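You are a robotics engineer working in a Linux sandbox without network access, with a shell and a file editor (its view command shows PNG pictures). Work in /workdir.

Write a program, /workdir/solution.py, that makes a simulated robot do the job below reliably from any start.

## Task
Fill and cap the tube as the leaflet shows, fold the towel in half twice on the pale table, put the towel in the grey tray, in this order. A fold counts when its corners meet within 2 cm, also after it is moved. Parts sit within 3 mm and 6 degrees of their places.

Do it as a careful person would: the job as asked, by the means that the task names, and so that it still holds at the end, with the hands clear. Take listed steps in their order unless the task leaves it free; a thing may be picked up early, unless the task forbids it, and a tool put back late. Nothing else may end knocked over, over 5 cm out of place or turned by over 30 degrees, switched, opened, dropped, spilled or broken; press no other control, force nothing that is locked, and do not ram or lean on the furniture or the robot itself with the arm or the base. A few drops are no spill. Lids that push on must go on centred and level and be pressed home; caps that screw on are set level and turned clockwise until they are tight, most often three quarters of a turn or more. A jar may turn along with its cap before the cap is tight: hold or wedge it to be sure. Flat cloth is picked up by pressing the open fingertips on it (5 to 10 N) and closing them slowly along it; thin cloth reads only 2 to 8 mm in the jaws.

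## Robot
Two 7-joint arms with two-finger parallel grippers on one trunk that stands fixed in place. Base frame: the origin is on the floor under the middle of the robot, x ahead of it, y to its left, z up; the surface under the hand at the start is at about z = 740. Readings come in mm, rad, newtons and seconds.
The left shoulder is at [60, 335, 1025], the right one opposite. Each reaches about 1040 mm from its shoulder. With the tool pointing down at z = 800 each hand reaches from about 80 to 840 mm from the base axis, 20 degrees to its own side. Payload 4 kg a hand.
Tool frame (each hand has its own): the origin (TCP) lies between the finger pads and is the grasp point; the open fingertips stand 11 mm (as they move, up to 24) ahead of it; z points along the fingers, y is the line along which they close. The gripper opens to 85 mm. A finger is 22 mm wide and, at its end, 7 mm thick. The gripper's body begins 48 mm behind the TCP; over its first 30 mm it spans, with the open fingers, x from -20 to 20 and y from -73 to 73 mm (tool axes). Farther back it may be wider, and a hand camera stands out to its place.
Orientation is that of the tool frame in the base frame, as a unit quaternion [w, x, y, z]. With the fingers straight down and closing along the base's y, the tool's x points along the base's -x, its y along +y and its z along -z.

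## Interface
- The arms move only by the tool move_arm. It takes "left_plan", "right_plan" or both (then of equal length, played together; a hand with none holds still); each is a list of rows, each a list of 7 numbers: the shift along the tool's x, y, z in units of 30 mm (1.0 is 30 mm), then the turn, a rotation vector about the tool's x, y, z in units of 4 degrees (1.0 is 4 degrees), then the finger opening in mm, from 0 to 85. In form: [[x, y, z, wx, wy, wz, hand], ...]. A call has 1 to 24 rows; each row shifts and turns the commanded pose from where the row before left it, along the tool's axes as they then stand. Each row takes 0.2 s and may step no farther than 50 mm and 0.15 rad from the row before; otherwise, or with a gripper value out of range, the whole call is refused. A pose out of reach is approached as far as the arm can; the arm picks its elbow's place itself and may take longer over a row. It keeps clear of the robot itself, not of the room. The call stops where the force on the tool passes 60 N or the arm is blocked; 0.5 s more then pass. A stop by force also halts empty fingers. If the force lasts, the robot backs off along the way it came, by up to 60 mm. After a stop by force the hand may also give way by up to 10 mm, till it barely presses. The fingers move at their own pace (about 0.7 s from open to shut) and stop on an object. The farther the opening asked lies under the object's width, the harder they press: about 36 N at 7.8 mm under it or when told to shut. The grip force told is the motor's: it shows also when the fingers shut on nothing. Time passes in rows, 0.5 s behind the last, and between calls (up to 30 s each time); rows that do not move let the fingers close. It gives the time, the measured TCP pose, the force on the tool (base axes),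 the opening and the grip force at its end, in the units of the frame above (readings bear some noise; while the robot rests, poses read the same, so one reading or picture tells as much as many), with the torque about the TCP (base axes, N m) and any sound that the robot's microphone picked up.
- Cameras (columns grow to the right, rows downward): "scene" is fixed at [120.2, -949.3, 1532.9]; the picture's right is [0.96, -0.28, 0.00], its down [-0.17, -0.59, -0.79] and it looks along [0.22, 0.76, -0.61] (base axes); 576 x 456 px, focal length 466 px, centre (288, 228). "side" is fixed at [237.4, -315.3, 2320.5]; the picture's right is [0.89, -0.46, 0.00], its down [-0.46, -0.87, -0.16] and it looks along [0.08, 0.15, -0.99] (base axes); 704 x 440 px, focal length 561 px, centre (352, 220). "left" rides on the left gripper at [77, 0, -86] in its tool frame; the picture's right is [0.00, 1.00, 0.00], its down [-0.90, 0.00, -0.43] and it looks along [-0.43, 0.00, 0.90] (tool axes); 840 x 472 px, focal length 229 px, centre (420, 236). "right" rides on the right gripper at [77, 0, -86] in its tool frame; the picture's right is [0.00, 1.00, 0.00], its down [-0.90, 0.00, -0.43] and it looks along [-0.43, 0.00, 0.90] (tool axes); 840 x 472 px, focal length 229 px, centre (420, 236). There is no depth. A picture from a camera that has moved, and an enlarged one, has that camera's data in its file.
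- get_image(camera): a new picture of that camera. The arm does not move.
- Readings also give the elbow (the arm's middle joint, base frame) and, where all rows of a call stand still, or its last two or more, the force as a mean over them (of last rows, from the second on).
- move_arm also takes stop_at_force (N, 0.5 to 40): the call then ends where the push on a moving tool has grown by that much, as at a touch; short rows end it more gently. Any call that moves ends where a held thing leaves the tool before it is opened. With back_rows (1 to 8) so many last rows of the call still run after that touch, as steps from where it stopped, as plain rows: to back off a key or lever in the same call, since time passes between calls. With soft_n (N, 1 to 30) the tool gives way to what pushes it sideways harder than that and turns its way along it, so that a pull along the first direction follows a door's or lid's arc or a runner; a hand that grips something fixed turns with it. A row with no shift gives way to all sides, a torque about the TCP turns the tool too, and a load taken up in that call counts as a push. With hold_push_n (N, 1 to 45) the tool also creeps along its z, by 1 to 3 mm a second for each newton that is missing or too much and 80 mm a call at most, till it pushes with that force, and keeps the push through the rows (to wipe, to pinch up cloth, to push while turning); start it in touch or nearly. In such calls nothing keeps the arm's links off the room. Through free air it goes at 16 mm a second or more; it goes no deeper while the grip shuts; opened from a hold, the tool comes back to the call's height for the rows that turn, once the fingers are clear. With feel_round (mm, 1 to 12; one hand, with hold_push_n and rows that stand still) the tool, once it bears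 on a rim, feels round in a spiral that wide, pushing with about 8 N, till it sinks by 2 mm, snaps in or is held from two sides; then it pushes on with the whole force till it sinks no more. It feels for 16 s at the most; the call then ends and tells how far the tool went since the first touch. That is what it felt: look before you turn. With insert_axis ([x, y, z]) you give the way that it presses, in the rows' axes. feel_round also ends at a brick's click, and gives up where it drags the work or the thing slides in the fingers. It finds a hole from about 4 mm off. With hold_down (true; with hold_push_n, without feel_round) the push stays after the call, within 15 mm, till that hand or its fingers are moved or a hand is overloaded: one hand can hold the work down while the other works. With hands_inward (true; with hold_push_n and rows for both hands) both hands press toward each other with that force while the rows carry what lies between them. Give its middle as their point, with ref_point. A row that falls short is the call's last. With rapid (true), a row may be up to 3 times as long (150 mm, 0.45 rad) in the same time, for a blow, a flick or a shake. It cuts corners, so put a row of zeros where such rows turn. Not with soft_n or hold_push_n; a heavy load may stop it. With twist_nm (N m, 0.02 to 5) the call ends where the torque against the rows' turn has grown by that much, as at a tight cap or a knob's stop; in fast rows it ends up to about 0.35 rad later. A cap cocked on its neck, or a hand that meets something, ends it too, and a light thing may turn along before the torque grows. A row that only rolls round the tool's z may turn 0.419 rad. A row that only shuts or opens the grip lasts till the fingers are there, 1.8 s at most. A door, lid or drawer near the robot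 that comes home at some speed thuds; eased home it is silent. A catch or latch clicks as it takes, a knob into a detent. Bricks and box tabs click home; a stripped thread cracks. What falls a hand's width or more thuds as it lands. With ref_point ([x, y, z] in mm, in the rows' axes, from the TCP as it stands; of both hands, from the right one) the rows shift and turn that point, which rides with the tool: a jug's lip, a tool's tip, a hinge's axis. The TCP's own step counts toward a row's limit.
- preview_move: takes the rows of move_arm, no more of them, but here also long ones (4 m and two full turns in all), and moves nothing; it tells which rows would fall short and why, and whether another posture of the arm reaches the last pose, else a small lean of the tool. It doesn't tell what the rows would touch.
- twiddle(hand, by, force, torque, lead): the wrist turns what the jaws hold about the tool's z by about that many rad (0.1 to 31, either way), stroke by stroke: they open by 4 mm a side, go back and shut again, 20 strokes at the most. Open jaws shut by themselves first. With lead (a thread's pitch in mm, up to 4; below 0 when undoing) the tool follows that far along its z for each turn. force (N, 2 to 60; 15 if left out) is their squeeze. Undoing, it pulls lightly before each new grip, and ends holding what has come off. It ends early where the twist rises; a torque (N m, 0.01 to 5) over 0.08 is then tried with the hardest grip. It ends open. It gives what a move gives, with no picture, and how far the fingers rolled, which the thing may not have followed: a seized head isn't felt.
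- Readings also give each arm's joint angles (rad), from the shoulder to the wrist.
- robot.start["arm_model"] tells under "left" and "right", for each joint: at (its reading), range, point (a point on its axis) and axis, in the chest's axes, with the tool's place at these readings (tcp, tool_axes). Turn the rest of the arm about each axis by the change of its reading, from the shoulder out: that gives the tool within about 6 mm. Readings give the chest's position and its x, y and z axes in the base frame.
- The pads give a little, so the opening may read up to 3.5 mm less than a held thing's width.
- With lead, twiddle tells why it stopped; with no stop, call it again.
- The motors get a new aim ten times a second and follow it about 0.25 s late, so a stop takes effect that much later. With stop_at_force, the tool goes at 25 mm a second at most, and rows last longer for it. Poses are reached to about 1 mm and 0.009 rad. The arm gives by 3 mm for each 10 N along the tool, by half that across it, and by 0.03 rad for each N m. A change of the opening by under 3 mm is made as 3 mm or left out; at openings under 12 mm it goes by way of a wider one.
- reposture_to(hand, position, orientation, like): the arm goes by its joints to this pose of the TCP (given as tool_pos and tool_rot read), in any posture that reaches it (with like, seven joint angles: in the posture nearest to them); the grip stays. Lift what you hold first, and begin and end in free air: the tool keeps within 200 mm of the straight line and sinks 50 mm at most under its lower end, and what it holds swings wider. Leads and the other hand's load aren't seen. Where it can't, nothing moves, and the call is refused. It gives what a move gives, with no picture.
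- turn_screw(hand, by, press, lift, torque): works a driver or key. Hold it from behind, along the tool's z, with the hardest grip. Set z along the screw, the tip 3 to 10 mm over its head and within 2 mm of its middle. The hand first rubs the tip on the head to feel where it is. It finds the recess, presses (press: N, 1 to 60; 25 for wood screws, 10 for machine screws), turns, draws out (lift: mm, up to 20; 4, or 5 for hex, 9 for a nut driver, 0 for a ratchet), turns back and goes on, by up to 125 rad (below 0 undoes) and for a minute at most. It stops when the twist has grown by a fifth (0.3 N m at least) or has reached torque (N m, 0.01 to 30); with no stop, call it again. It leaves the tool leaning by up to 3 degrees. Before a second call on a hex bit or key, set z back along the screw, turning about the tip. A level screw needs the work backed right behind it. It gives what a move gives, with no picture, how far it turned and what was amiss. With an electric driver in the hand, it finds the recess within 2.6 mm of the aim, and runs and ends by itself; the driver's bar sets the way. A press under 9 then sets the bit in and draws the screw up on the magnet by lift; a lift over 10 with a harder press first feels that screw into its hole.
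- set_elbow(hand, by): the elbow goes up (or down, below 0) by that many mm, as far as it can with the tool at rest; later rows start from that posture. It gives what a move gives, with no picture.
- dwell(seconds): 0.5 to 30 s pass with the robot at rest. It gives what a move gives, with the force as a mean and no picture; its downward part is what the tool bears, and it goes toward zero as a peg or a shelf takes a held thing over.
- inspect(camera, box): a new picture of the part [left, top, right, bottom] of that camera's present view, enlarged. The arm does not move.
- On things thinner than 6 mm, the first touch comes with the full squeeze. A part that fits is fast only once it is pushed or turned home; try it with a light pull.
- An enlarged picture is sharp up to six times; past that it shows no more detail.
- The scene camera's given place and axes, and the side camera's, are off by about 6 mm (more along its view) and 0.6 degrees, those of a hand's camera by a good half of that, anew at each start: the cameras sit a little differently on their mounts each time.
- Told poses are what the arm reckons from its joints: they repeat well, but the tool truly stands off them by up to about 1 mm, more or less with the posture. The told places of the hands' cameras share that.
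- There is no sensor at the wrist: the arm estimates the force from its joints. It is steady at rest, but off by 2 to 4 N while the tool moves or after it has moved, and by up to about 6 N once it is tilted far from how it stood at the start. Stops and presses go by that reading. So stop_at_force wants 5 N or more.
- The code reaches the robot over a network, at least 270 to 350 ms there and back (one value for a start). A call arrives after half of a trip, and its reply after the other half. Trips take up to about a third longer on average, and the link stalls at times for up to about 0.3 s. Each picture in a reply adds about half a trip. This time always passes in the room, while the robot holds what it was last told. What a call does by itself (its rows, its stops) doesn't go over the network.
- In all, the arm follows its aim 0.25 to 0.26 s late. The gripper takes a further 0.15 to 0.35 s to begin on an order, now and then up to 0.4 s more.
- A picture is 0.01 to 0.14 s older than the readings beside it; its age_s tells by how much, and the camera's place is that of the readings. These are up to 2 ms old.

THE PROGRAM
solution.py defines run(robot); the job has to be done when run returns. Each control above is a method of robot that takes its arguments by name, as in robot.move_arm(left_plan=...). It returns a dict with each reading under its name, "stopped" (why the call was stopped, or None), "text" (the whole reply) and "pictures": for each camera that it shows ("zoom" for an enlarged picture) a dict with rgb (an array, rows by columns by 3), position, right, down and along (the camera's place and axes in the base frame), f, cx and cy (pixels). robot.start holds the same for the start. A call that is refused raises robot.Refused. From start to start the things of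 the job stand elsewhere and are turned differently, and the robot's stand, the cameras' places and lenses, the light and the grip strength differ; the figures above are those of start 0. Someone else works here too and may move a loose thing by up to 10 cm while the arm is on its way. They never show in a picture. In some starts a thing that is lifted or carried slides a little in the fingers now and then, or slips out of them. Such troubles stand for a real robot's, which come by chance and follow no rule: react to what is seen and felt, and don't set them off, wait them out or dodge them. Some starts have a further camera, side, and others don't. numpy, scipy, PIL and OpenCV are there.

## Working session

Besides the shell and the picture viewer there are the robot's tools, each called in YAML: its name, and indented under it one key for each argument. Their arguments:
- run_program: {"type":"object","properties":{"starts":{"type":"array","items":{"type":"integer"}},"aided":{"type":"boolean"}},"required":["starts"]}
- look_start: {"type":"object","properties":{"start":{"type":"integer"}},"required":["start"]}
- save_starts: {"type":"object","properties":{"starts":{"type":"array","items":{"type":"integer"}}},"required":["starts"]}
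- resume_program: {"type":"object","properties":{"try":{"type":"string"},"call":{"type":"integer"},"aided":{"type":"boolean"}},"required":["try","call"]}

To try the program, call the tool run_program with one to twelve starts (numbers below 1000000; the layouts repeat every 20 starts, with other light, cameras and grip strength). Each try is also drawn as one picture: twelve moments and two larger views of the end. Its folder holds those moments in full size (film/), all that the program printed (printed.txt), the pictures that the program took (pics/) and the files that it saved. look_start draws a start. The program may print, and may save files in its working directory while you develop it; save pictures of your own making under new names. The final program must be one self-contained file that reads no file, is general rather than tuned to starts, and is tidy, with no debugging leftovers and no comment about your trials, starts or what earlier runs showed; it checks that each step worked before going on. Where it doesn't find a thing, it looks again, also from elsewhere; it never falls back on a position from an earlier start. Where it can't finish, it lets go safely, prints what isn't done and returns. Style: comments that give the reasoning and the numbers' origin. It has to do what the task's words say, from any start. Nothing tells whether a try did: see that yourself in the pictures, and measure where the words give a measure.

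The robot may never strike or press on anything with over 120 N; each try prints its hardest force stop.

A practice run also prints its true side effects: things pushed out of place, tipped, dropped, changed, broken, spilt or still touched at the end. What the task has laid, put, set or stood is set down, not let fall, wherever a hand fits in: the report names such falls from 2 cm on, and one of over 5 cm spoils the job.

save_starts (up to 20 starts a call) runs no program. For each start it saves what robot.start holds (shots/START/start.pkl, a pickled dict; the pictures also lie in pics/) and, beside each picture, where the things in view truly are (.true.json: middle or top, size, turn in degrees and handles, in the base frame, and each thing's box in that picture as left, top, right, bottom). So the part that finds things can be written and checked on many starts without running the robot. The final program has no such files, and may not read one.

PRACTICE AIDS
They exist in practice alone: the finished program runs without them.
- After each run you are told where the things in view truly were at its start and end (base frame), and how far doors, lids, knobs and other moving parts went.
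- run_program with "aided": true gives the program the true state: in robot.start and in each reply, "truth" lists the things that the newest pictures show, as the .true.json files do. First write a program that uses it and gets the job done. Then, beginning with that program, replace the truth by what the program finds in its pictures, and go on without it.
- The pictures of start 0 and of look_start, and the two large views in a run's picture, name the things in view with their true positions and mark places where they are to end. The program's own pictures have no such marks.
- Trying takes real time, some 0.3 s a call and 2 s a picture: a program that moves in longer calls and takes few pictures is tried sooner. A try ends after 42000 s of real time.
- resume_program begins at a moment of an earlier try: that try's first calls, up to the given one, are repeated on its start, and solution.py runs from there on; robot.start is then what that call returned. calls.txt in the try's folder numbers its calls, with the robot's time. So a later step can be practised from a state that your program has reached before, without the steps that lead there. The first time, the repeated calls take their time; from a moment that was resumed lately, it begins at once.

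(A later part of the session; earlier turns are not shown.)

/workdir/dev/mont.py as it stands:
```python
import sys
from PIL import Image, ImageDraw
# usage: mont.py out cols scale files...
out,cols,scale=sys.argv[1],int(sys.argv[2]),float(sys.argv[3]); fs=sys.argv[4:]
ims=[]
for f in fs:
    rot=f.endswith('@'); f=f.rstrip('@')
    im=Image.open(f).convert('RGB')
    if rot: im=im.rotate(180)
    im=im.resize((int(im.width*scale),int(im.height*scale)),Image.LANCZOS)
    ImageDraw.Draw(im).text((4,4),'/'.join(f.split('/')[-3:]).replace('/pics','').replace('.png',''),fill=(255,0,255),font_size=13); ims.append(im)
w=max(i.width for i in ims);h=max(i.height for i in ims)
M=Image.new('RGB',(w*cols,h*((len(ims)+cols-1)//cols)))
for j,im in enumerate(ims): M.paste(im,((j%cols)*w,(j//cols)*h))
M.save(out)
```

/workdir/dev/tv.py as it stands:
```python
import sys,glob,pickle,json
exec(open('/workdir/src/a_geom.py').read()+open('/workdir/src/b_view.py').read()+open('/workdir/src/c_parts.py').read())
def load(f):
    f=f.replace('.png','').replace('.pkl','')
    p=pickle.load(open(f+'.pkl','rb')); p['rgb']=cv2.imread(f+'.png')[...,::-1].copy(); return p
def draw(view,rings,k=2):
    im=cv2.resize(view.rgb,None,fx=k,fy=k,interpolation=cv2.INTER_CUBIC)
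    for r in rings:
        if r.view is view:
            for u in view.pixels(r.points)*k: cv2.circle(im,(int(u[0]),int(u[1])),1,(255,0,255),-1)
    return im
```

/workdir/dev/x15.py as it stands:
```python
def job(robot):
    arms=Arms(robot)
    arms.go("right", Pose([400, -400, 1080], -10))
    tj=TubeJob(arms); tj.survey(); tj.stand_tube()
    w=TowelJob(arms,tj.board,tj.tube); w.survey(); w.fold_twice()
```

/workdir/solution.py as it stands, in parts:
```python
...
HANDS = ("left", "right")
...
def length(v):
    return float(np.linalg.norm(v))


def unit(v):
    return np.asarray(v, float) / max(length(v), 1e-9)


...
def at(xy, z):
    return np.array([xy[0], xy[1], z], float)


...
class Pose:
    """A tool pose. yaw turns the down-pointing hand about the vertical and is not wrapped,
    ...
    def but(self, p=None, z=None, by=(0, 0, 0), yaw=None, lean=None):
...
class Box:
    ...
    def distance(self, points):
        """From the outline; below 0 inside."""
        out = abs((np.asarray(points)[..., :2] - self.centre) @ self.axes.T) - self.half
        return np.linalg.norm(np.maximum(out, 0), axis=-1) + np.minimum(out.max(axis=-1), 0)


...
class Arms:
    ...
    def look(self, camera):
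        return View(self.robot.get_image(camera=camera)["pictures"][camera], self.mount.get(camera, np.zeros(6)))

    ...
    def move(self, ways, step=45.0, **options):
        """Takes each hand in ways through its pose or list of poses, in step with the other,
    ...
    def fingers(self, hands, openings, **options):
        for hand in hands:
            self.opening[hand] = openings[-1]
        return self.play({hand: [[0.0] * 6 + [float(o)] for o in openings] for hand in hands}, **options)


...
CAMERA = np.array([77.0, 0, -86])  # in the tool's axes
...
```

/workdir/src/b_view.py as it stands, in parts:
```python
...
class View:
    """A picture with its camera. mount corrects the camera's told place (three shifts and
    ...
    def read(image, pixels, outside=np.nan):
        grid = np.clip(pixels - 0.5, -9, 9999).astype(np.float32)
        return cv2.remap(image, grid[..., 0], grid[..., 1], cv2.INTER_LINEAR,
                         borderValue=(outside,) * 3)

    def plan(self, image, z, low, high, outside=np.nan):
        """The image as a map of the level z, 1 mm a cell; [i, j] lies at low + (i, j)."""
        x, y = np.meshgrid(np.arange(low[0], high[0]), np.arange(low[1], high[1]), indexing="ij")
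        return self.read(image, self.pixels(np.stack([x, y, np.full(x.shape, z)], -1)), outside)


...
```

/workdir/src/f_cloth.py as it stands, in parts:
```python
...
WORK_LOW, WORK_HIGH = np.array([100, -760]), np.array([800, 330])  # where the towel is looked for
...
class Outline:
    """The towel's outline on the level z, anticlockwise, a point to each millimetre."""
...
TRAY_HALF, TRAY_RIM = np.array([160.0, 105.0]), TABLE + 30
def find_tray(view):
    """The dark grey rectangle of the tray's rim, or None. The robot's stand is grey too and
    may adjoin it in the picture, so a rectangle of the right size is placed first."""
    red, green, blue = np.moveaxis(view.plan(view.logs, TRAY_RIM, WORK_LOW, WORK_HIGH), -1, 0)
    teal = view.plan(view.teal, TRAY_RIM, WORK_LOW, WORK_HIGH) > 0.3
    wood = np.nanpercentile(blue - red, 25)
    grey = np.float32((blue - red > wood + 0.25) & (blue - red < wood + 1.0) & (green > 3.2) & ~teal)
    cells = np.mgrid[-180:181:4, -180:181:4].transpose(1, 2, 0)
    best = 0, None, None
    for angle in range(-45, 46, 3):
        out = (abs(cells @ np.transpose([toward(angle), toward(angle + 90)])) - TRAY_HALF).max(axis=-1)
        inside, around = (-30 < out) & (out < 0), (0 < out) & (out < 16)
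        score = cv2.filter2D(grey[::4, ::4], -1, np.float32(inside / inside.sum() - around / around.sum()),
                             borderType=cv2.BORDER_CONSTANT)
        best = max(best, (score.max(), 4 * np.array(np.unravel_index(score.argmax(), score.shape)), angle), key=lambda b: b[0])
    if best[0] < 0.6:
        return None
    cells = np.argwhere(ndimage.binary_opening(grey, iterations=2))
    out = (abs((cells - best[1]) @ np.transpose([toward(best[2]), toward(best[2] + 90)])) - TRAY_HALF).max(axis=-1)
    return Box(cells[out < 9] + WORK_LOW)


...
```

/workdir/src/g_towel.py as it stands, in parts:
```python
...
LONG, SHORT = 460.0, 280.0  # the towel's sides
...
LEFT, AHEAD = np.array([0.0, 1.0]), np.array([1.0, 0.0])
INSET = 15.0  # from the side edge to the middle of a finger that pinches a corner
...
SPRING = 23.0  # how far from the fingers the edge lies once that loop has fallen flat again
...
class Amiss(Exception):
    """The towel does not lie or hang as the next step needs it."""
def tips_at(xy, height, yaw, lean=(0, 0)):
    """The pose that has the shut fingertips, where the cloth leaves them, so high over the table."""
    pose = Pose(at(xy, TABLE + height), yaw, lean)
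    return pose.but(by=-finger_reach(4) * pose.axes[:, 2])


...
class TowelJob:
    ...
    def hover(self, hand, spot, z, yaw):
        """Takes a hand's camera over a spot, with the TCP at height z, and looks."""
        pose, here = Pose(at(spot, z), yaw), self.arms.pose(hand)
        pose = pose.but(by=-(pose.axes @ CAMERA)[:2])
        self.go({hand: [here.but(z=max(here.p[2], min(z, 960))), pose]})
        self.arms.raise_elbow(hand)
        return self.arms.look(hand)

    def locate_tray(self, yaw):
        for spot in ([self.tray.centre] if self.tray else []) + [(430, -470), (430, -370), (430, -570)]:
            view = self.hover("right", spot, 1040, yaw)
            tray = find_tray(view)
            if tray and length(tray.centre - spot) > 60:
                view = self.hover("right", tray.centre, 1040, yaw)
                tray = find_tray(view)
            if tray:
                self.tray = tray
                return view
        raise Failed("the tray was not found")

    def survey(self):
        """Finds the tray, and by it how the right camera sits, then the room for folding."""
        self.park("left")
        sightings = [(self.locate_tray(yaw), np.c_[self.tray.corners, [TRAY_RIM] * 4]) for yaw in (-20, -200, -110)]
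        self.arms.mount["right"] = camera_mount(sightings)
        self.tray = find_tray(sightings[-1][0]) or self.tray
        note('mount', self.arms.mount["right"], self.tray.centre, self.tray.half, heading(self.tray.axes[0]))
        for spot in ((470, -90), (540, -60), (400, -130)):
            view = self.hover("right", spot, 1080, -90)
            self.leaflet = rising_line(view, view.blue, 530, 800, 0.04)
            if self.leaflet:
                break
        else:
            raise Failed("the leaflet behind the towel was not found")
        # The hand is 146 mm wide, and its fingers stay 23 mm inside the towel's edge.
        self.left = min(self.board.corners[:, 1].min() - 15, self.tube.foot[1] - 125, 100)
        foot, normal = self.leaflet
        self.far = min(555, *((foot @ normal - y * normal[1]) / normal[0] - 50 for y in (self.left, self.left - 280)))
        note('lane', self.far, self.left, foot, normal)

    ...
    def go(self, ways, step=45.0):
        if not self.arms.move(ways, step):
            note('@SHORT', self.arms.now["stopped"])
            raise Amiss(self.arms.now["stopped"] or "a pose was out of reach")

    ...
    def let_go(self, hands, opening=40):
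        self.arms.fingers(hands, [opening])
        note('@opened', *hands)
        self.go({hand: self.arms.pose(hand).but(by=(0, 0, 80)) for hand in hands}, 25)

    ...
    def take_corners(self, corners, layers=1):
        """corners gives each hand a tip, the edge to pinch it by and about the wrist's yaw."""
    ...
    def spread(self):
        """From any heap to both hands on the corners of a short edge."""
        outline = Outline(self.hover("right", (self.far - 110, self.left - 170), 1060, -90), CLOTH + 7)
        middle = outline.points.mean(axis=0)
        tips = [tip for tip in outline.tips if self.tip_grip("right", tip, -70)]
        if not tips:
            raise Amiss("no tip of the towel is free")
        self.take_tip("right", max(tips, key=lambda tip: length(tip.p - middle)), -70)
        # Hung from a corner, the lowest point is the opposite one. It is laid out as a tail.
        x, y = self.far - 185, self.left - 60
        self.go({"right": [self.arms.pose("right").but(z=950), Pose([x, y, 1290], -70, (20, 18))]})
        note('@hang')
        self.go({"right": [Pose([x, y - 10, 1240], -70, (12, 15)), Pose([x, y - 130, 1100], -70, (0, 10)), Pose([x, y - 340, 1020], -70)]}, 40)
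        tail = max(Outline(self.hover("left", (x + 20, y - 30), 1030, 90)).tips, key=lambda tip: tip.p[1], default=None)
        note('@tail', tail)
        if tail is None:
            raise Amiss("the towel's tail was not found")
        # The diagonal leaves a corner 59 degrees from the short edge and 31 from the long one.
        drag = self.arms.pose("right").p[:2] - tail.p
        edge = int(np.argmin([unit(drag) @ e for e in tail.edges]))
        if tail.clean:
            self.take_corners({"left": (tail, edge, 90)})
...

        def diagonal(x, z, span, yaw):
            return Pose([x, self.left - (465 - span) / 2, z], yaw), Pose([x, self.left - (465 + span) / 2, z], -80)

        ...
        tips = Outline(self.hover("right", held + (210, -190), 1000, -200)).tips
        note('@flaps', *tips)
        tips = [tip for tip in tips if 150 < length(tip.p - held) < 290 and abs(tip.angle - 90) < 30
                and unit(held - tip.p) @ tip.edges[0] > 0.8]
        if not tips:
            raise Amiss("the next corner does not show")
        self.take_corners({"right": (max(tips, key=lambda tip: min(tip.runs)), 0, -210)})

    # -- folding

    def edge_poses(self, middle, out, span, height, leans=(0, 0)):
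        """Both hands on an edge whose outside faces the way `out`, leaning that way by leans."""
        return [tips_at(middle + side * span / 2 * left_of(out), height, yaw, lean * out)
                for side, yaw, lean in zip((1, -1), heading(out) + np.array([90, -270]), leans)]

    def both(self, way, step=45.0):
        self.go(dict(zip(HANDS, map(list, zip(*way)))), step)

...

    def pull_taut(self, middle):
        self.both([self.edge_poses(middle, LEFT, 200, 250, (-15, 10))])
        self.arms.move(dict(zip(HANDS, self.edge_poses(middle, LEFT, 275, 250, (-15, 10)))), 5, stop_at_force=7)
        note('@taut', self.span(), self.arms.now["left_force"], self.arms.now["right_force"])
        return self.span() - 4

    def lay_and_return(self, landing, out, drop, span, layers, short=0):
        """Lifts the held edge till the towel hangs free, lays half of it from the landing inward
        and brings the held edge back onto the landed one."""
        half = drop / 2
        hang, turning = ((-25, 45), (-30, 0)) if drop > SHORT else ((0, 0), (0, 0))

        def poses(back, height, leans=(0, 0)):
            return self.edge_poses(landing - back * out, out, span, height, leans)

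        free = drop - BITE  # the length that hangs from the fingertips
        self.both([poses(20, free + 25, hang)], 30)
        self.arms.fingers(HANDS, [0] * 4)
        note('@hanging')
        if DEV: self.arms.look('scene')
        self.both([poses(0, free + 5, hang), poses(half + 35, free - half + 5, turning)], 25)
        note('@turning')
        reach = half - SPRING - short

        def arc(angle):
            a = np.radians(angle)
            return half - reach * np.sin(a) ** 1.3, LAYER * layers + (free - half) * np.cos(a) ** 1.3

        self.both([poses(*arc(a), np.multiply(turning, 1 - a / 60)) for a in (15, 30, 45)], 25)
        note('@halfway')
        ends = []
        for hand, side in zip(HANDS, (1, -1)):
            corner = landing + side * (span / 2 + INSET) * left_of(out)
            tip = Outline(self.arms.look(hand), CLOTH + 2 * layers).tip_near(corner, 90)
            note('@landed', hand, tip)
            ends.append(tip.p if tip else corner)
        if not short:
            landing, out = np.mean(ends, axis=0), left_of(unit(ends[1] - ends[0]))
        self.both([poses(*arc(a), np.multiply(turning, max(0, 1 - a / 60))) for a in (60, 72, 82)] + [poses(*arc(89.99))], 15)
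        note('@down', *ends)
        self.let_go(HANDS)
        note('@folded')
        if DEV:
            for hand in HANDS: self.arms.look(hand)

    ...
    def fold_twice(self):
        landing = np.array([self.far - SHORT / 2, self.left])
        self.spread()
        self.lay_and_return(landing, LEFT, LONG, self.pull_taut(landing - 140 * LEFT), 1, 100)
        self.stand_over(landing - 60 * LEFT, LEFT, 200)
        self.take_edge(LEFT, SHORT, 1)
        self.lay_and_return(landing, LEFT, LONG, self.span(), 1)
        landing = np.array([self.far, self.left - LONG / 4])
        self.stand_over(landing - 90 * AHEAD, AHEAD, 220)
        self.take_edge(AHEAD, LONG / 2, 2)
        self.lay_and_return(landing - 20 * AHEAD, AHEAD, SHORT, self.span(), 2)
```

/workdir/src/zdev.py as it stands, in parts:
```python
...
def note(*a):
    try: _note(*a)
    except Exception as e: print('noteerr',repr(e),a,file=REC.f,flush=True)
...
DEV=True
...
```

```bash
cd /workdir; for s in 0 2 14; do echo == $s; grep -vE "^#[0-9]+ t[0-9]+ (tube|count|dz|search)|^  File|^    |^Trace" runs/015_start$s/log.txt | cut -c1-230; done; ls runs/015_start0/*.png runs/015_start7/*.png | xargs -n1 basename | tr '\n' ' '
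```

```text
== 0
#8 t13 mount [ 0.1 -1.2  0.6 -0.1  0.3  0.1]
   #14 right hand out of reach, approached as far as the arm can: row 1
#20 t43 mount [ 0.8 -0.2 -0.6 -0.   0.1 -0. ] [ 419.4 -487.8] [158.3 103.9] 1.8
#22 t48 lane 555 75.8 [ 648. -110.] [1. 0.]
#26 t54 @tip <442,-259 a55 r110/104> | 247,-118,0 323,-68,0 306,-39,31 440,-260,11
#28 t65 @pinched right | 247,-118,0 323,-68,0 306,-38,31 434,-252,27 | r 424,-242,-3 w4.0
#29 t67 @lifted right | 247,-118,0 323,-68,0 306,-38,31 434,-251,58 | r 423,-241,29 w4.0
#30 t70 @hang | 285,-8,141 395,92,49 319,103,352 373,0,550
#33 t76 @tail <413,7 a92 r119/164 C> | 389,-144,0 414,9,0 369,-246,56 376,-337,282
#35 t81 @corner left <413,8 a91 r120/200 C> | 389,-144,0 414,9,0 369,-246,56 376,-337,282
#35 t81 room 59.9 0.0
#37 t87 @pinched left | 392,-139,1 418,-4,-1 381,-235,59 376,-337,282 | l 402,-8,1 w4.4
#38 t88 @lifted left | 392,-139,3 417,-2,31 385,-229,61 376,-337,282 | l 401,-6,32 w4.4
#39 t92 @diagonal | 533,-28,95 509,88,292 549,-174,196 513,-404,324
#40 t96 @laid | 440,-31,2 291,84,48 498,-260,0 301,-402,78
#41 t97 @opened right | 440,-27,2 291,84,48 500,-254,0 277,-383,10 | r 300,-388,48 w50.4
#44 t104 @flaps <291,-387 a82 r266/80 C> <498,-254 a91 r207/266 C> <436,-29 a90 r138/79 C> <277,48 a82 r8/33> <255,-107 a181 r8/168> <252,-146 a187 r187/8> | 440,-27,2 291,84,48 500,-254,0 277,-383,10
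#46 t107 @corner right <437,-28 a90 r152/80 C> | 440,-27,2 291,84,48 500,-254,0 277,-383,10
#46 t107 room 88.9 0.0
#48 t113 @pinched right | 432,-40,5 291,84,48 504,-247,0 267,-380,4 | r 418,-30,1 w4.0
#49 t114 @lifted right | 433,-40,37 291,84,48 506,-242,0 268,-375,4 | r 418,-30,33 w4.0
   #51 stopped in row 7 (left hand): the force on the tool changed by as much as was asked; the commanded pose now lies on the row's line, as far along as the tool got
#51 t120 @taut 238.5 [4.2, 0.3, -1.4] [-4.0, -0.4, 0.1] | 552,-63,249 284,-66,247 364,-172,6 308,-184,2
#53 t124 @hanging | 549,53,450 286,54,448 357,26,149 395,59,55 | l 299,65,445 w4.4 r 531,38,441 w4.0
#55 t129 @turning | 550,-188,198 286,-192,199 374,-141,0 400,11,0
#56 t132 @halfway | 550,-86,127 287,-89,125 374,-141,0 400,10,0
#57 t132 @landed left None | 550,-86,127 287,-89,126 374,-141,0 400,10,0
#58 t132 @landed right None | 550,-86,127 287,-89,126 374,-141,0 400,10,0
#59 t136 @down [282.7  75.8] [547.3  75.8] | 549,-47,3 286,-48,1 375,-141,0 399,8,4 | l 298,-47,2 w4.4 r 531,-48,2 w4.0
#60 t138 @opened left right | 548,-41,0 285,-64,0 375,-141,-1 408,14,5 | l 297,-47,1 w40.4 r 531,-48,1 w40.0
#61 t140 @folded | 541,-24,0 284,-63,0 375,-141,-1 408,17,4
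#65 t142 @edge <357,-186 a63 r60/73> <472,-204 a106 r179/68 C> <543,-36 a79 r95/69 C> <402,12 a6 r8/97> <385,-16 a7 r8/72> <344,-104 a110 r96/74 C> | 541,-24,0 284,-63,0 375,-141,-1 408,17,4
<run_path>.Amiss: no straight edge with two corners shows
== 2
#8 t13 mount [-1.   1.   1.2 -0.  -0.5 -0.2]
   #14 right hand out of reach, approached as far as the arm can: row 1
#20 t43 mount [-0.8  2.8 -0.3  0.2 -0.2  0.1] [ 398.2 -481.1] [160.2 104.6] 1.4
#22 t48 lane 550.9 35.3 [ 644. -110.] [ 1.  -0.3]
#26 t55 @tip <511,-269 a51 r95/108> | 302,-143,0 372,-91,1 358,-55,26 507,-269,15
#28 t66 @pinched right | 302,-143,0 372,-91,1 358,-54,26 501,-262,26 | r 490,-256,-3 w3.6
#29 t68 @lifted right | 302,-143,0 372,-91,1 358,-55,26 499,-263,57 | r 489,-257,28 w3.6
#30 t72 @hang | 413,-26,140 332,79,53 331,58,341 371,-37,551
#33 t79 @tail <344,-6 a84 r61/154 C> | 403,-216,0 345,-7,0 383,-265,62 371,-375,281
#35 t84 @corner left <344,-5 a84 r59/155 C> | 403,-216,0 345,-7,0 385,-265,62 371,-375,281
#35 t84 room 89.4 0.0
#37 t90 @pinched left | 405,-214,2 349,-19,2 387,-265,62 371,-375,281 | l 339,-25,0 w3.6
#38 t91 @lifted left | 404,-209,2 348,-17,34 386,-262,64 371,-375,281 | l 338,-24,32 w3.6
#39 t95 @diagonal | 522,-58,115 505,48,295 602,-308,125 509,-441,323
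#40 t98 @laid | 436,-70,3 287,43,51 509,-321,1 298,-437,77
#41 t100 @opened right | 436,-70,3 287,43,51 510,-320,0 278,-433,4 | r 296,-425,48 w49.6
#44 t107 @flaps <225,-410 a84 r103/235 C> <330,-419 a142 r212/89> <505,-322 a91 r247/222 C> <429,-71 a92 r136/70 C> <302,-7 a226 r8/8> <270,7 a33 r173/8> | 436,-70,3 287,43,51 510,-320,0 278,-433,4
#46 t110 @corner right <430,-71 a92 r203/73 C> | 436,-70,3 287,43,51 510,-320,0 278,-433,4
#46 t110 room 121.9 0.0
#48 t117 @pinched right | 427,-85,5 287,43,51 512,-312,0 276,-426,4 | r 411,-75,0 w4.0
#49 t118 @lifted right | 427,-84,37 287,43,51 514,-309,0 277,-422,4 | r 410,-74,31 w4.0
   #51 stopped in row 6 (right hand): the force on the tool changed by as much as was asked; the commanded pose now lies on the row's line, as far along as the tool got
#51 t123 @taut 227.2 [4.6, -2.7, 0.1] [-3.3, -1.5, -1.0] | 544,-105,252 285,-104,250 352,-293,0 284,-198,0
#53 t128 @hanging | 540,10,453 288,15,450 388,40,123 476,-25,31 | l 302,24,445 w3.2 r 521,-4,441 w4.0
#55 t133 @turning | 539,-229,206 285,-230,201 362,-62,17 445,-7,0
#56 t136 @halfway | 540,-126,133 286,-127,129 361,-63,18 445,-7,0
#57 t136 @landed left None | 540,-126,133 287,-127,129 361,-63,18 445,-7,0
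#58 t136 @landed right None | 540,-126,133 287,-127,129 361,-63,18 445,-7,0
#59 t140 @down [284.3  35.3] [537.5  35.3] | 540,-87,10 288,-88,8 366,-59,9 444,-7,0 | l 301,-88,4 w2.8 r 522,-87,2 w4.0
#60 t143 @opened left right | 543,-79,4 292,-68,0 370,-58,7 444,-7,0 | l 301,-88,5 w40.0 r 522,-87,2 w40.0
#61 t145 @folded | 542,-76,5 292,-68,0 369,-58,8 444,-7,0
#65 t148 @edge <381,-235 a65 r57/106> <378,-256 a15 r78/61> <502,-191 a125 r101/70> <535,-81 a84 r8/79> <442,-11 a86 r84/71 C> <351,-146 a113 r108/8> | 542,-76,5 292,-68,0 369,-58,8 444,-7,0
<run_path>.Amiss: no straight edge with two corners shows
== 14
#8 t13 mount [-0.2  2.1  1.3  0.1  0.2  0.1]
   #22 stopped in row 4 (left hand): the force on the tool changed by as much as was asked; the commanded pose now lies on the row's line, as far along as the tool got
   #30 right hand out of reach, approached as far as the arm can: row 1
#36 t65 mount [ 2.1 -0.3  1.2  0.3 -0.1  0. ] [ 386.5 -485.5] [158.5 103.5] -0.0
#38 t70 lane 509.6 57.0 [ 593. -110.] [1.  0.2]
#42 t77 @tip <597,-254 a65 r8/105> | 391,-133,0 465,-79,0 443,-48,31 597,-256,8
#44 t84 @pinched right | 391,-133,0 465,-79,0 458,-63,42 590,-240,4 | r 571,-232,3 w7.9
#45 t85 @lifted right | 391,-133,0 465,-79,0 457,-63,42 588,-241,34 | r 569,-234,33 w7.7
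#46 t89 @hang | 332,-38,155 298,102,78 264,68,361 336,-14,521
#49 t96 @tail <269,-9 a72 r69/75> | 359,-218,0 270,-6,0 319,-220,88 328,-360,251
#51 t98 @tip <270,-10 a71 r71/78> | 359,-218,0 270,-6,0 319,-220,88 328,-360,251
#53 t106 @pinched left | 359,-218,0 266,-1,1 319,-218,89 328,-360,251 | l 273,-36,-1 w5.3
#54 t107 @lifted left | 359,-218,0 266,0,33 318,-219,89 328,-360,251 | l 272,-36,31 w5.3
#55 t110 @diagonal | 426,-52,118 459,92,296 540,-290,148 462,-426,294
#56 t116 @laid | 379,-50,0 227,78,45 427,-310,0 256,-425,49
#57 t119 @opened right | 379,-50,0 228,77,45 423,-303,0 165,-385,25 | r 257,-407,48 w50.4
   #60 right hand out of reach, approached as far as the arm can: row 1
#61 t126 @flaps <144,-403 a49 r8/80> <421,-302 a90 r187/295 C> <296,33 a161 r8/118> <213,50 a66 r201/85> <203,-127 a168 r8/194> <200,-164 a173 r300/8> | 379,-50,0 228,77,45 423,-303,0 165,-385,25
<run_path>.Amiss: the next corner does not show
002_left.png 004_left.png 006_left.png 008_left.png 010_left.png 011_leftz.png 015_right.png 018_right.png 020_right.png 022_right.png 024_right.png 026_right.png 033_left.png 035_left.png 044_right.png 046_right.png 054_scene.png 057_left.png 058_right.png 062_left.png 063_right.png 065_right.png film.png 002_left.png 005_left.png 007_left.png 009_left.png 011_left.png 012_leftz.png 016_right.png 019_right.png 021_right.png 023_right.png 025_right.png 027_right.png 029_right.png film.png 
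```

```bash
cd /workdir && python3 dev/mont.py /tmp/m.png 3 0.9 runs/015_start{0,2,4}/054_scene.png && python3 dev/mont.py /tmp/m2.png 3 0.6 runs/015_start{0,2,4}/044_right.png runs/015_start{0,2,4}/065_right.png runs/015_start7/0{16,19,21}_right.png
```

```text
(no output)
```

View /tmp/m.png

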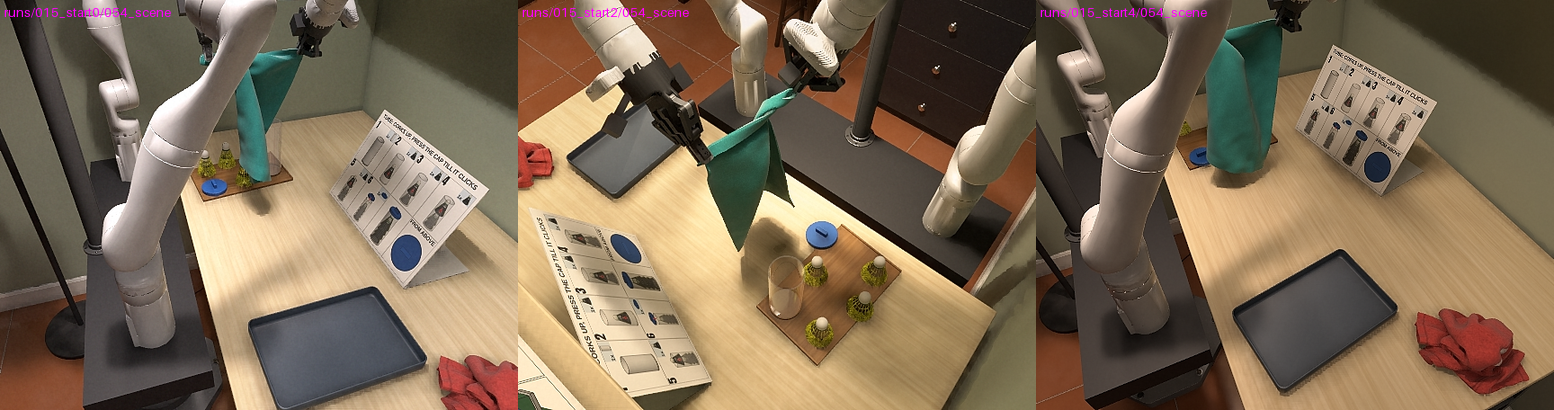

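View /tmp/m2.png

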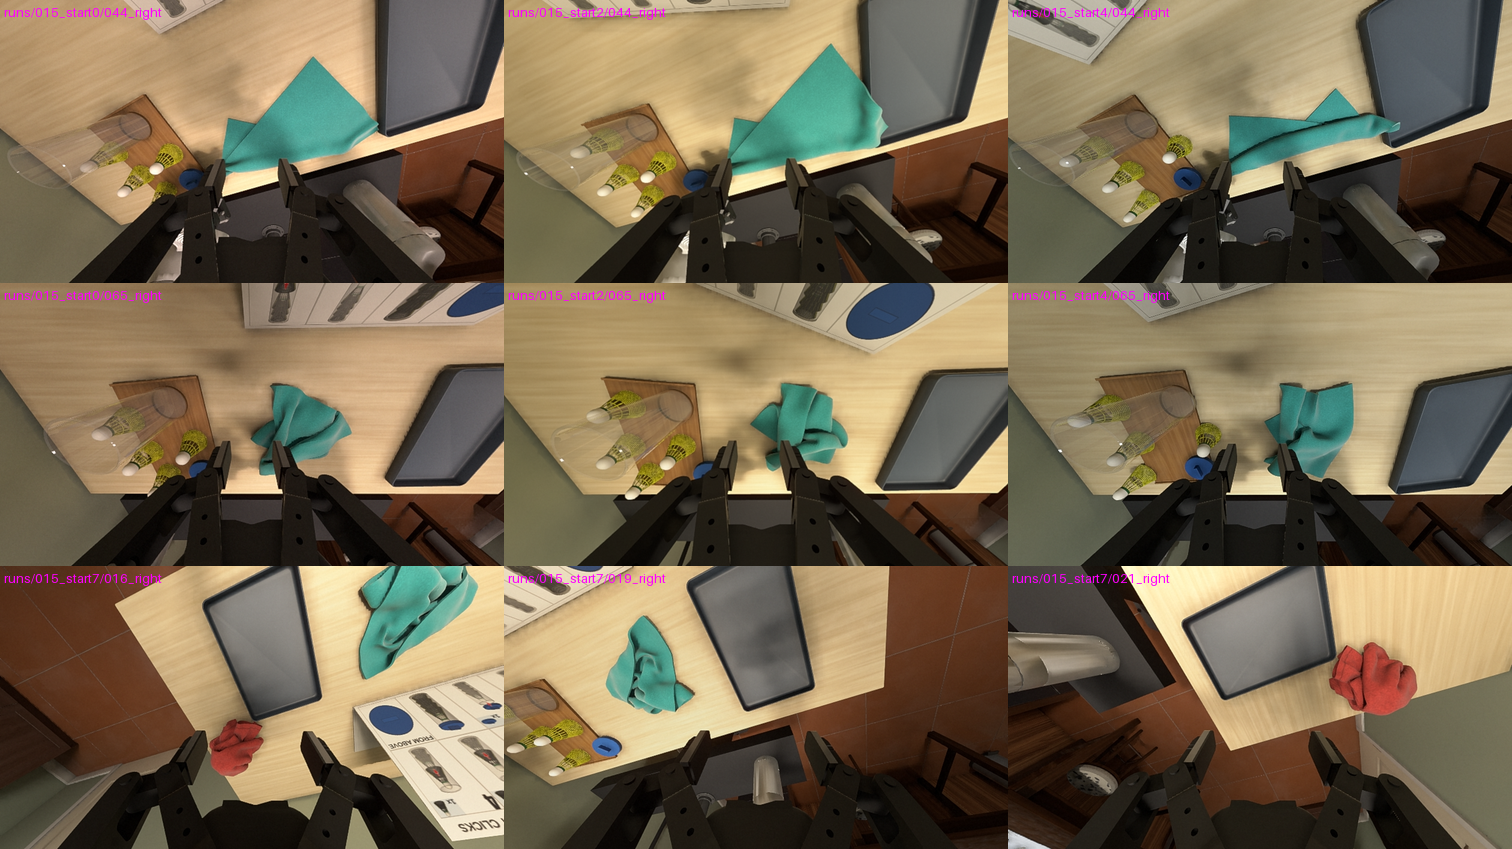

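```bash
cd /workdir && sed -i "s#open('/workdir/src/c_parts.py').read())#open('/workdir/src/c_parts.py').read()+open('/workdir/src/d_arms.py').read()+open('/workdir/src/f_cloth.py').read())#" dev/tv.py && cat > dev/q15.py <<'E'
exec(open('/workdir/dev/tv.py').read())
ims=[]
for f in ['7/016','7/021','7/023','8/014','8/019','17/020','0/015','2/020']:
    g=glob.glob('runs/015_start%s_right.png'%f)
    if not g: print(f,'none'); continue
    v=View(load(g[0])); t=find_tray(v)
    red, green, blue = np.moveaxis(v.plan(v.logs, TRAY_RIM, WORK_LOW, WORK_HIGH), -1, 0)
    T=[x for x in v.picture['truth'] if x['name']=='grey tray'][0]; c=np.int32(T.get('top',T.get('centre'))[:2])-WORK_LOW
    print(f,t and (t.centre.round(),t.half.round()),np.nanpercentile(blue-red,25).round(2),[(blue-red)[c[0],c[1]+d].round(2) for d in (0,50,80,90,100,125)],[(green)[c[0],c[1]+d].round(2) for d in (0,50,80,90,100,125)])
    ims.append(np.uint8(np.clip(np.nan_to_num(blue-red,nan=-1)*150+150,0,255))[:600,:600])
cv2.imwrite('/tmp/m.png',cv2.resize(np.vstack([np.hstack(ims[:3]),np.hstack(ims[3:6])]),None,fx=.7,fy=.7))
L=pickle.load(open('runs/015_start0/log.pkl','rb'))
for i in range(11,23):
    n,kw,r=L[i]; print(i+1,n,r.get('right_joint angles'),r.get('right_elbow'),r.get('right_tool_pos'),r.get('time_s'))
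E
python3 dev/q15.py
```

```text
7/016 (array([ 477., -442.]), array([158., 103.])) -0.47 [np.float32(-0.07), np.float32(-0.06), np.float32(-0.08), np.float32(-0.06), np.float32(0.03), np.float32(-0.41)] [np.float32(4.84), np.float32(4.94), np.float32(4.96), np.float32(4.77), np.float32(3.75), np.float32(5.37)]
7/021 None -0.76 [np.float32(-0.07), np.float32(-0.06), np.float32(-0.08), np.float32(0.04), np.float32(-0.25), np.float32(-0.38)] [np.float32(4.96), np.float32(5.05), np.float32(5.02), np.float32(4.19), np.float32(4.97), np.float32(5.46)]
7/023 None -0.82 [np.float32(-0.06), np.float32(-0.06), np.float32(-0.08), np.float32(0.09), np.float32(nan), np.float32(nan)] [np.float32(4.89), np.float32(4.99), np.float32(4.93), np.float32(3.88), np.float32(nan), np.float32(nan)]
8/014 none
8/019 (array([ 429., -436.]), array([159., 104.])) -0.45 [np.float32(-0.02), np.float32(-0.03), np.float32(-0.05), np.float32(-0.05), np.float32(0.09), np.float32(-0.41)] [np.float32(4.47), np.float32(4.61), np.float32(4.66), np.float32(4.62), np.float32(3.66), np.float32(5.15)]
17/020 (array([ 451., -380.]), array([158., 103.])) -0.42 [np.float32(0.02), np.float32(0.02), np.float32(0.0), np.float32(-0.0), np.float32(0.12), np.float32(-0.4)] [np.float32(4.59), np.float32(4.73), np.float32(4.75), np.float32(4.7), np.float32(3.92), np.float32(5.2)]
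0/015 (array([ 419., -489.]), array([158., 103.])) -0.46 [np.float32(-0.04), np.float32(-0.05), np.float32(-0.07), np.float32(-0.03), np.float32(-0.06), np.float32(-0.44)] [np.float32(4.82), np.float32(4.86), np.float32(4.83), np.float32(4.54), np.float32(4.29), np.float32(5.26)]
2/020 (array([ 400., -481.]), array([159., 104.])) -0.5 [np.float32(-0.09), np.float32(-0.09), np.float32(-0.1), np.float32(-0.1), np.float32(0.03), np.float32(-0.42)] [np.float32(4.92), np.float32(4.98), np.float32(4.97), np.float32(4.85), np.float32(3.97), np.float32(5.37)]
12 move_arm [-0.873, 0.147, -0.766, 1.635, 0.101, 1.403, 3.065] [91.1, -378.0, 1442.0] [400.1, -400.1, 1079.9] 26.7
13 move_arm [-0.761, 0.473, -0.648, 1.358, 0.288, 1.398, 2.904] [191.9, -464.9, 1401.1] [502.0, -497.0, 1040.7] 29.3
14 set_elbow [-0.656, 0.44, -0.468, 1.361, 0.201, 1.381, 2.978] [196.0, -442.9, 1406.9] [502.1, -496.8, 1040.6] 30.8
15 get_image None None None None
16 move_arm [-0.457, 0.054, -0.023, 1.824, -0.003, 1.264, 0.216] [77.8, -344.9, 1445.0] [353.4, -463.7, 1040.7] 37.4
17 move_arm [-0.454, 0.037, -0.014, 1.841, -0.003, 1.262, 0.091] [71.9, -342.0, 1444.9] [346.2, -462.0, 1040.3] 38.5
18 get_image None None None None
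19 move_arm [-0.66, 0.25, -0.073, 1.59, 0.021, 1.306, 1.806] [137.9, -398.1, 1433.0] [393.8, -559.2, 1040.4] 43.1
20 get_image None None None None
21 move_arm [0.086, 0.34, -0.421, 1.367, 0.136, 1.459, 1.073] [198.1, -324.0, 1421.8] [469.8, -167.7, 1080.1] 47.8
22 get_image None None None None
23 move_arm [0.079, 0.291, -0.426, 1.499, 0.127, 1.379, 1.058] [177.8, -327.0, 1429.1] [444.6, -171.0, 1059.9] 49.6
```

View /tmp/m.png

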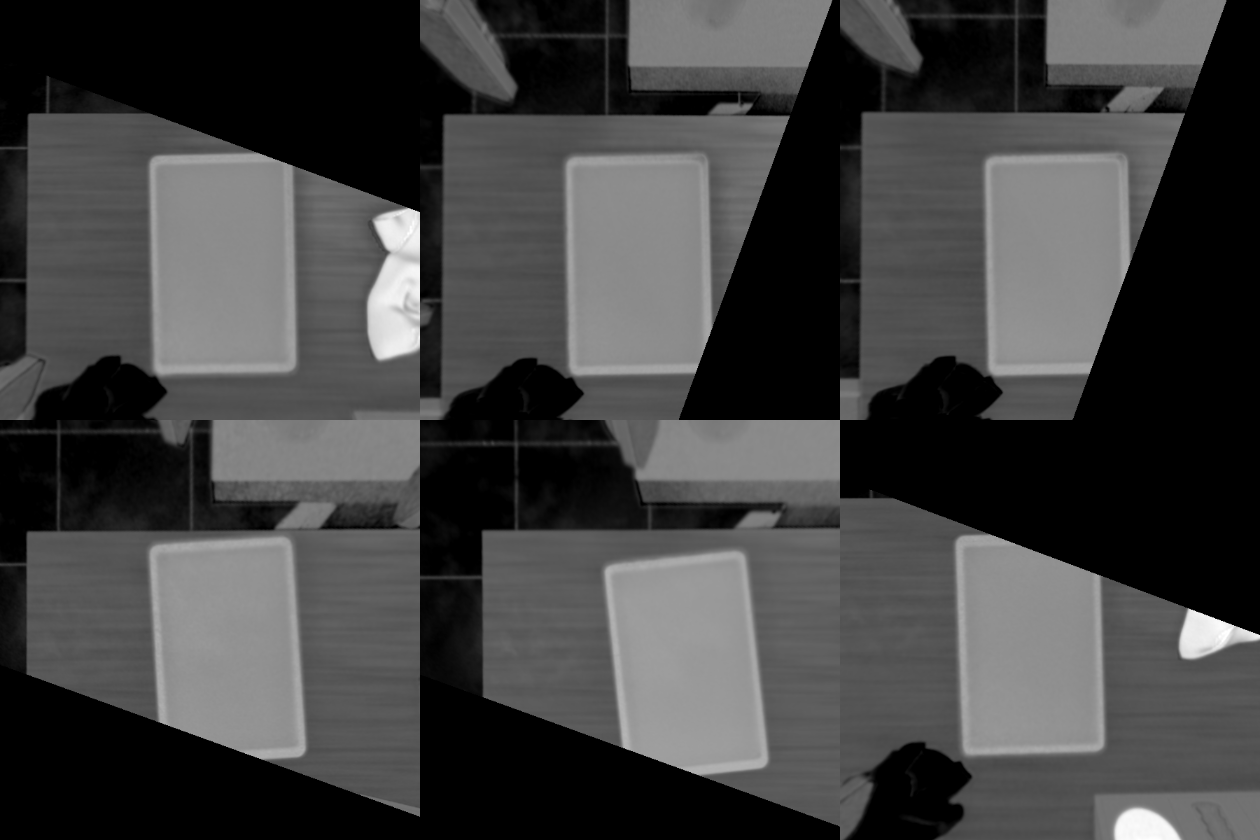

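```bash
cd /workdir && python3 - <<'E'
s=open('src/f_cloth.py').read()
s=s.replace("    wood = np.nanpercentile(blue - red, 25)\n","    wood = np.nanpercentile((blue - red)[160:600, 80:800], 25)  # over the table alone\n")
open('src/f_cloth.py','w').write(s)
s=open('src/g_towel.py').read()
s=s.replace('''        """Takes a hand's camera over a spot, with the TCP at height z, and looks."""
        pose, here = Pose(at(spot, z), yaw), self.arms.pose(hand)
        pose = pose.but(by=-(pose.axes @ CAMERA)[:2])
        self.go({hand: [here.but(z=max(here.p[2], min(z, 960))), pose]})
''','''        """Takes a hand over a spot and looks."""
        here = self.arms.pose(hand)
        self.go({hand: [here.but(z=max(here.p[2], min(z, 960))), Pose(at(spot, z), yaw)]})
''')
s=s.replace("spot, 1040, yaw)","spot, 1070, yaw)").replace("tray.centre, 1040, yaw)","tray.centre, 1070, yaw)")
s=s.replace("((470, -90), (540, -60), (400, -130))","((470, -160), (540, -130), (400, -200))")
s=s.replace("(self.far - 110, self.left - 170), 1060","(self.far - 110, self.left - 200), 1060")
s=s.replace('self.hover("left", (x + 20, y - 30), 1030, 90)','self.hover("left", (x + 20, y), 1030, 90)')
i=s.index("        def diagonal(x, z, span, yaw):"); j=s.index("    # -- folding")
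s=s[:i]+'''        # With the diagonal held taut, the other two corners hang down and are laid out ahead.
        x = self.far - 55
        self.go({"left": self.arms.pose("left").but(z=950), "right": self.arms.pose("right").but(by=(0, 30, 10))}, 40)
        span = self.pull_taut(x, 300, 440, 540)
        note('@diagonal')
        self.both([self.side_by_side(x, span, 260), self.side_by_side(x - 100, span, 160),
                   self.side_by_side(max(x - 200, 290), span, 55, -15)], 30)
        note('@laid')
        self.let_go(["left"])
        held, freed = (self.arms.pose(hand).p[:2] for hand in ("right", "left"))
        tips = Outline(self.hover("left", freed + (160, -120), 1000, 60)).tips
        note('@flaps', *tips)
        tips = [tip for tip in tips if 340 < length(tip.p - held) < 470 and abs(tip.angle - 90) < 30
                and unit(held - tip.p) @ tip.edges[1] > 0.85]
        if not tips:
            raise Amiss("the next corner does not show")
        self.take_corners({"left": (max(tips, key=lambda tip: min(tip.runs)), 1, 60)})
        # The crease along the diagonal is near level when the towel hangs from a long edge, so
        # its own weight opens it. Drawn over the table, it then lies flat.
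        x = self.far - 30
        span = self.pull_taut(x, 320, 370, 460)
        self.arms.fingers(HANDS, [0] * 4)
        note('@long')
        if DEV: self.arms.look('scene')
        self.both([self.side_by_side(self.far, span, 275), self.side_by_side(self.far - 230, span, 80, -20),
                   self.side_by_side(self.far - 265, span, 40, -25)], 30)
        note('@flat')
        self.let_go(HANDS)

    def side_by_side(self, x, span, height, lean=0):
        """The hands on a line across the table. Near its shoulder the right one has to lean."""
        return (tips_at((x, self.left - INSET), height, 90), tips_at((x, self.left - INSET - span), height, -90, (lean, 0)))

    def pull_taut(self, x, height, slack, most):
        """Draws the hands apart till the cloth between them pulls. Returns their distance."""
        self.both([self.side_by_side(x, slack, height)], 35)
        self.arms.move({"right": self.side_by_side(x, most, height)[1]}, 5, stop_at_force=7)
        note('@taut', self.span(), self.arms.now["left_force"], self.arms.now["right_force"])
        return self.span() - 6

'''+s[j:]
i=s.index("    def pull_taut(self, middle):"); j=s.index("    def lay_and_return")
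s=s[:i]+s[j:]
s=s.replace("""        self.lay_and_return(landing, LEFT, LONG, self.pull_taut(landing - 140 * LEFT), 1, 100)
""","")
s=s.replace("drop, span, layers, short=0):","drop, span, layers):").replace("half - SPRING - short","half - SPRING").replace("""        if not short:
            landing, out =""","""        landing, out =""")
open('src/g_towel.py','w').write(s)
E
cat src/[a-g]_*.py src/zdev.py dev/x15.py > solution.py && python3 -m py_compile solution.py && python3 dev/q15.py | head -8 | cut -c1-70
cat > dev/lg.sh <<'E'
#!/bin/bash
# usage: lg.sh run from-regex starts...
r=$1; p=$2; shift 2
for s in "$@"; do echo "== $s"; sed -n "/$p/,\$p" runs/${r}_start$s/log.txt | grep -vE "^#[0-9]+ t[0-9]+ (tube|count|dz|search|room)|^  File|^    [a-z~^]|^     |^Trace|force on the tool changed" | cut -c1-${W:-200}; done
E
chmod +x dev/lg.sh
```

```text
7/016 (array([ 477., -442.]), array([158., 103.])) -0.47 [np.float32(-
7/021 (array([ 477., -448.]), array([157., 103.])) -0.76 [np.float32(-
7/023 (array([ 477., -449.]), array([158., 104.])) -0.82 [np.float32(-
8/014 none
8/019 (array([ 429., -436.]), array([159., 104.])) -0.45 [np.float32(-
17/020 (array([ 451., -380.]), array([157., 103.])) -0.42 [np.float32(
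0/015 (array([ 419., -489.]), array([158., 103.])) -0.46 [np.float32(-
2/020 (array([ 400., -481.]), array([159., 104.])) -0.5 [np.float32(-0
```

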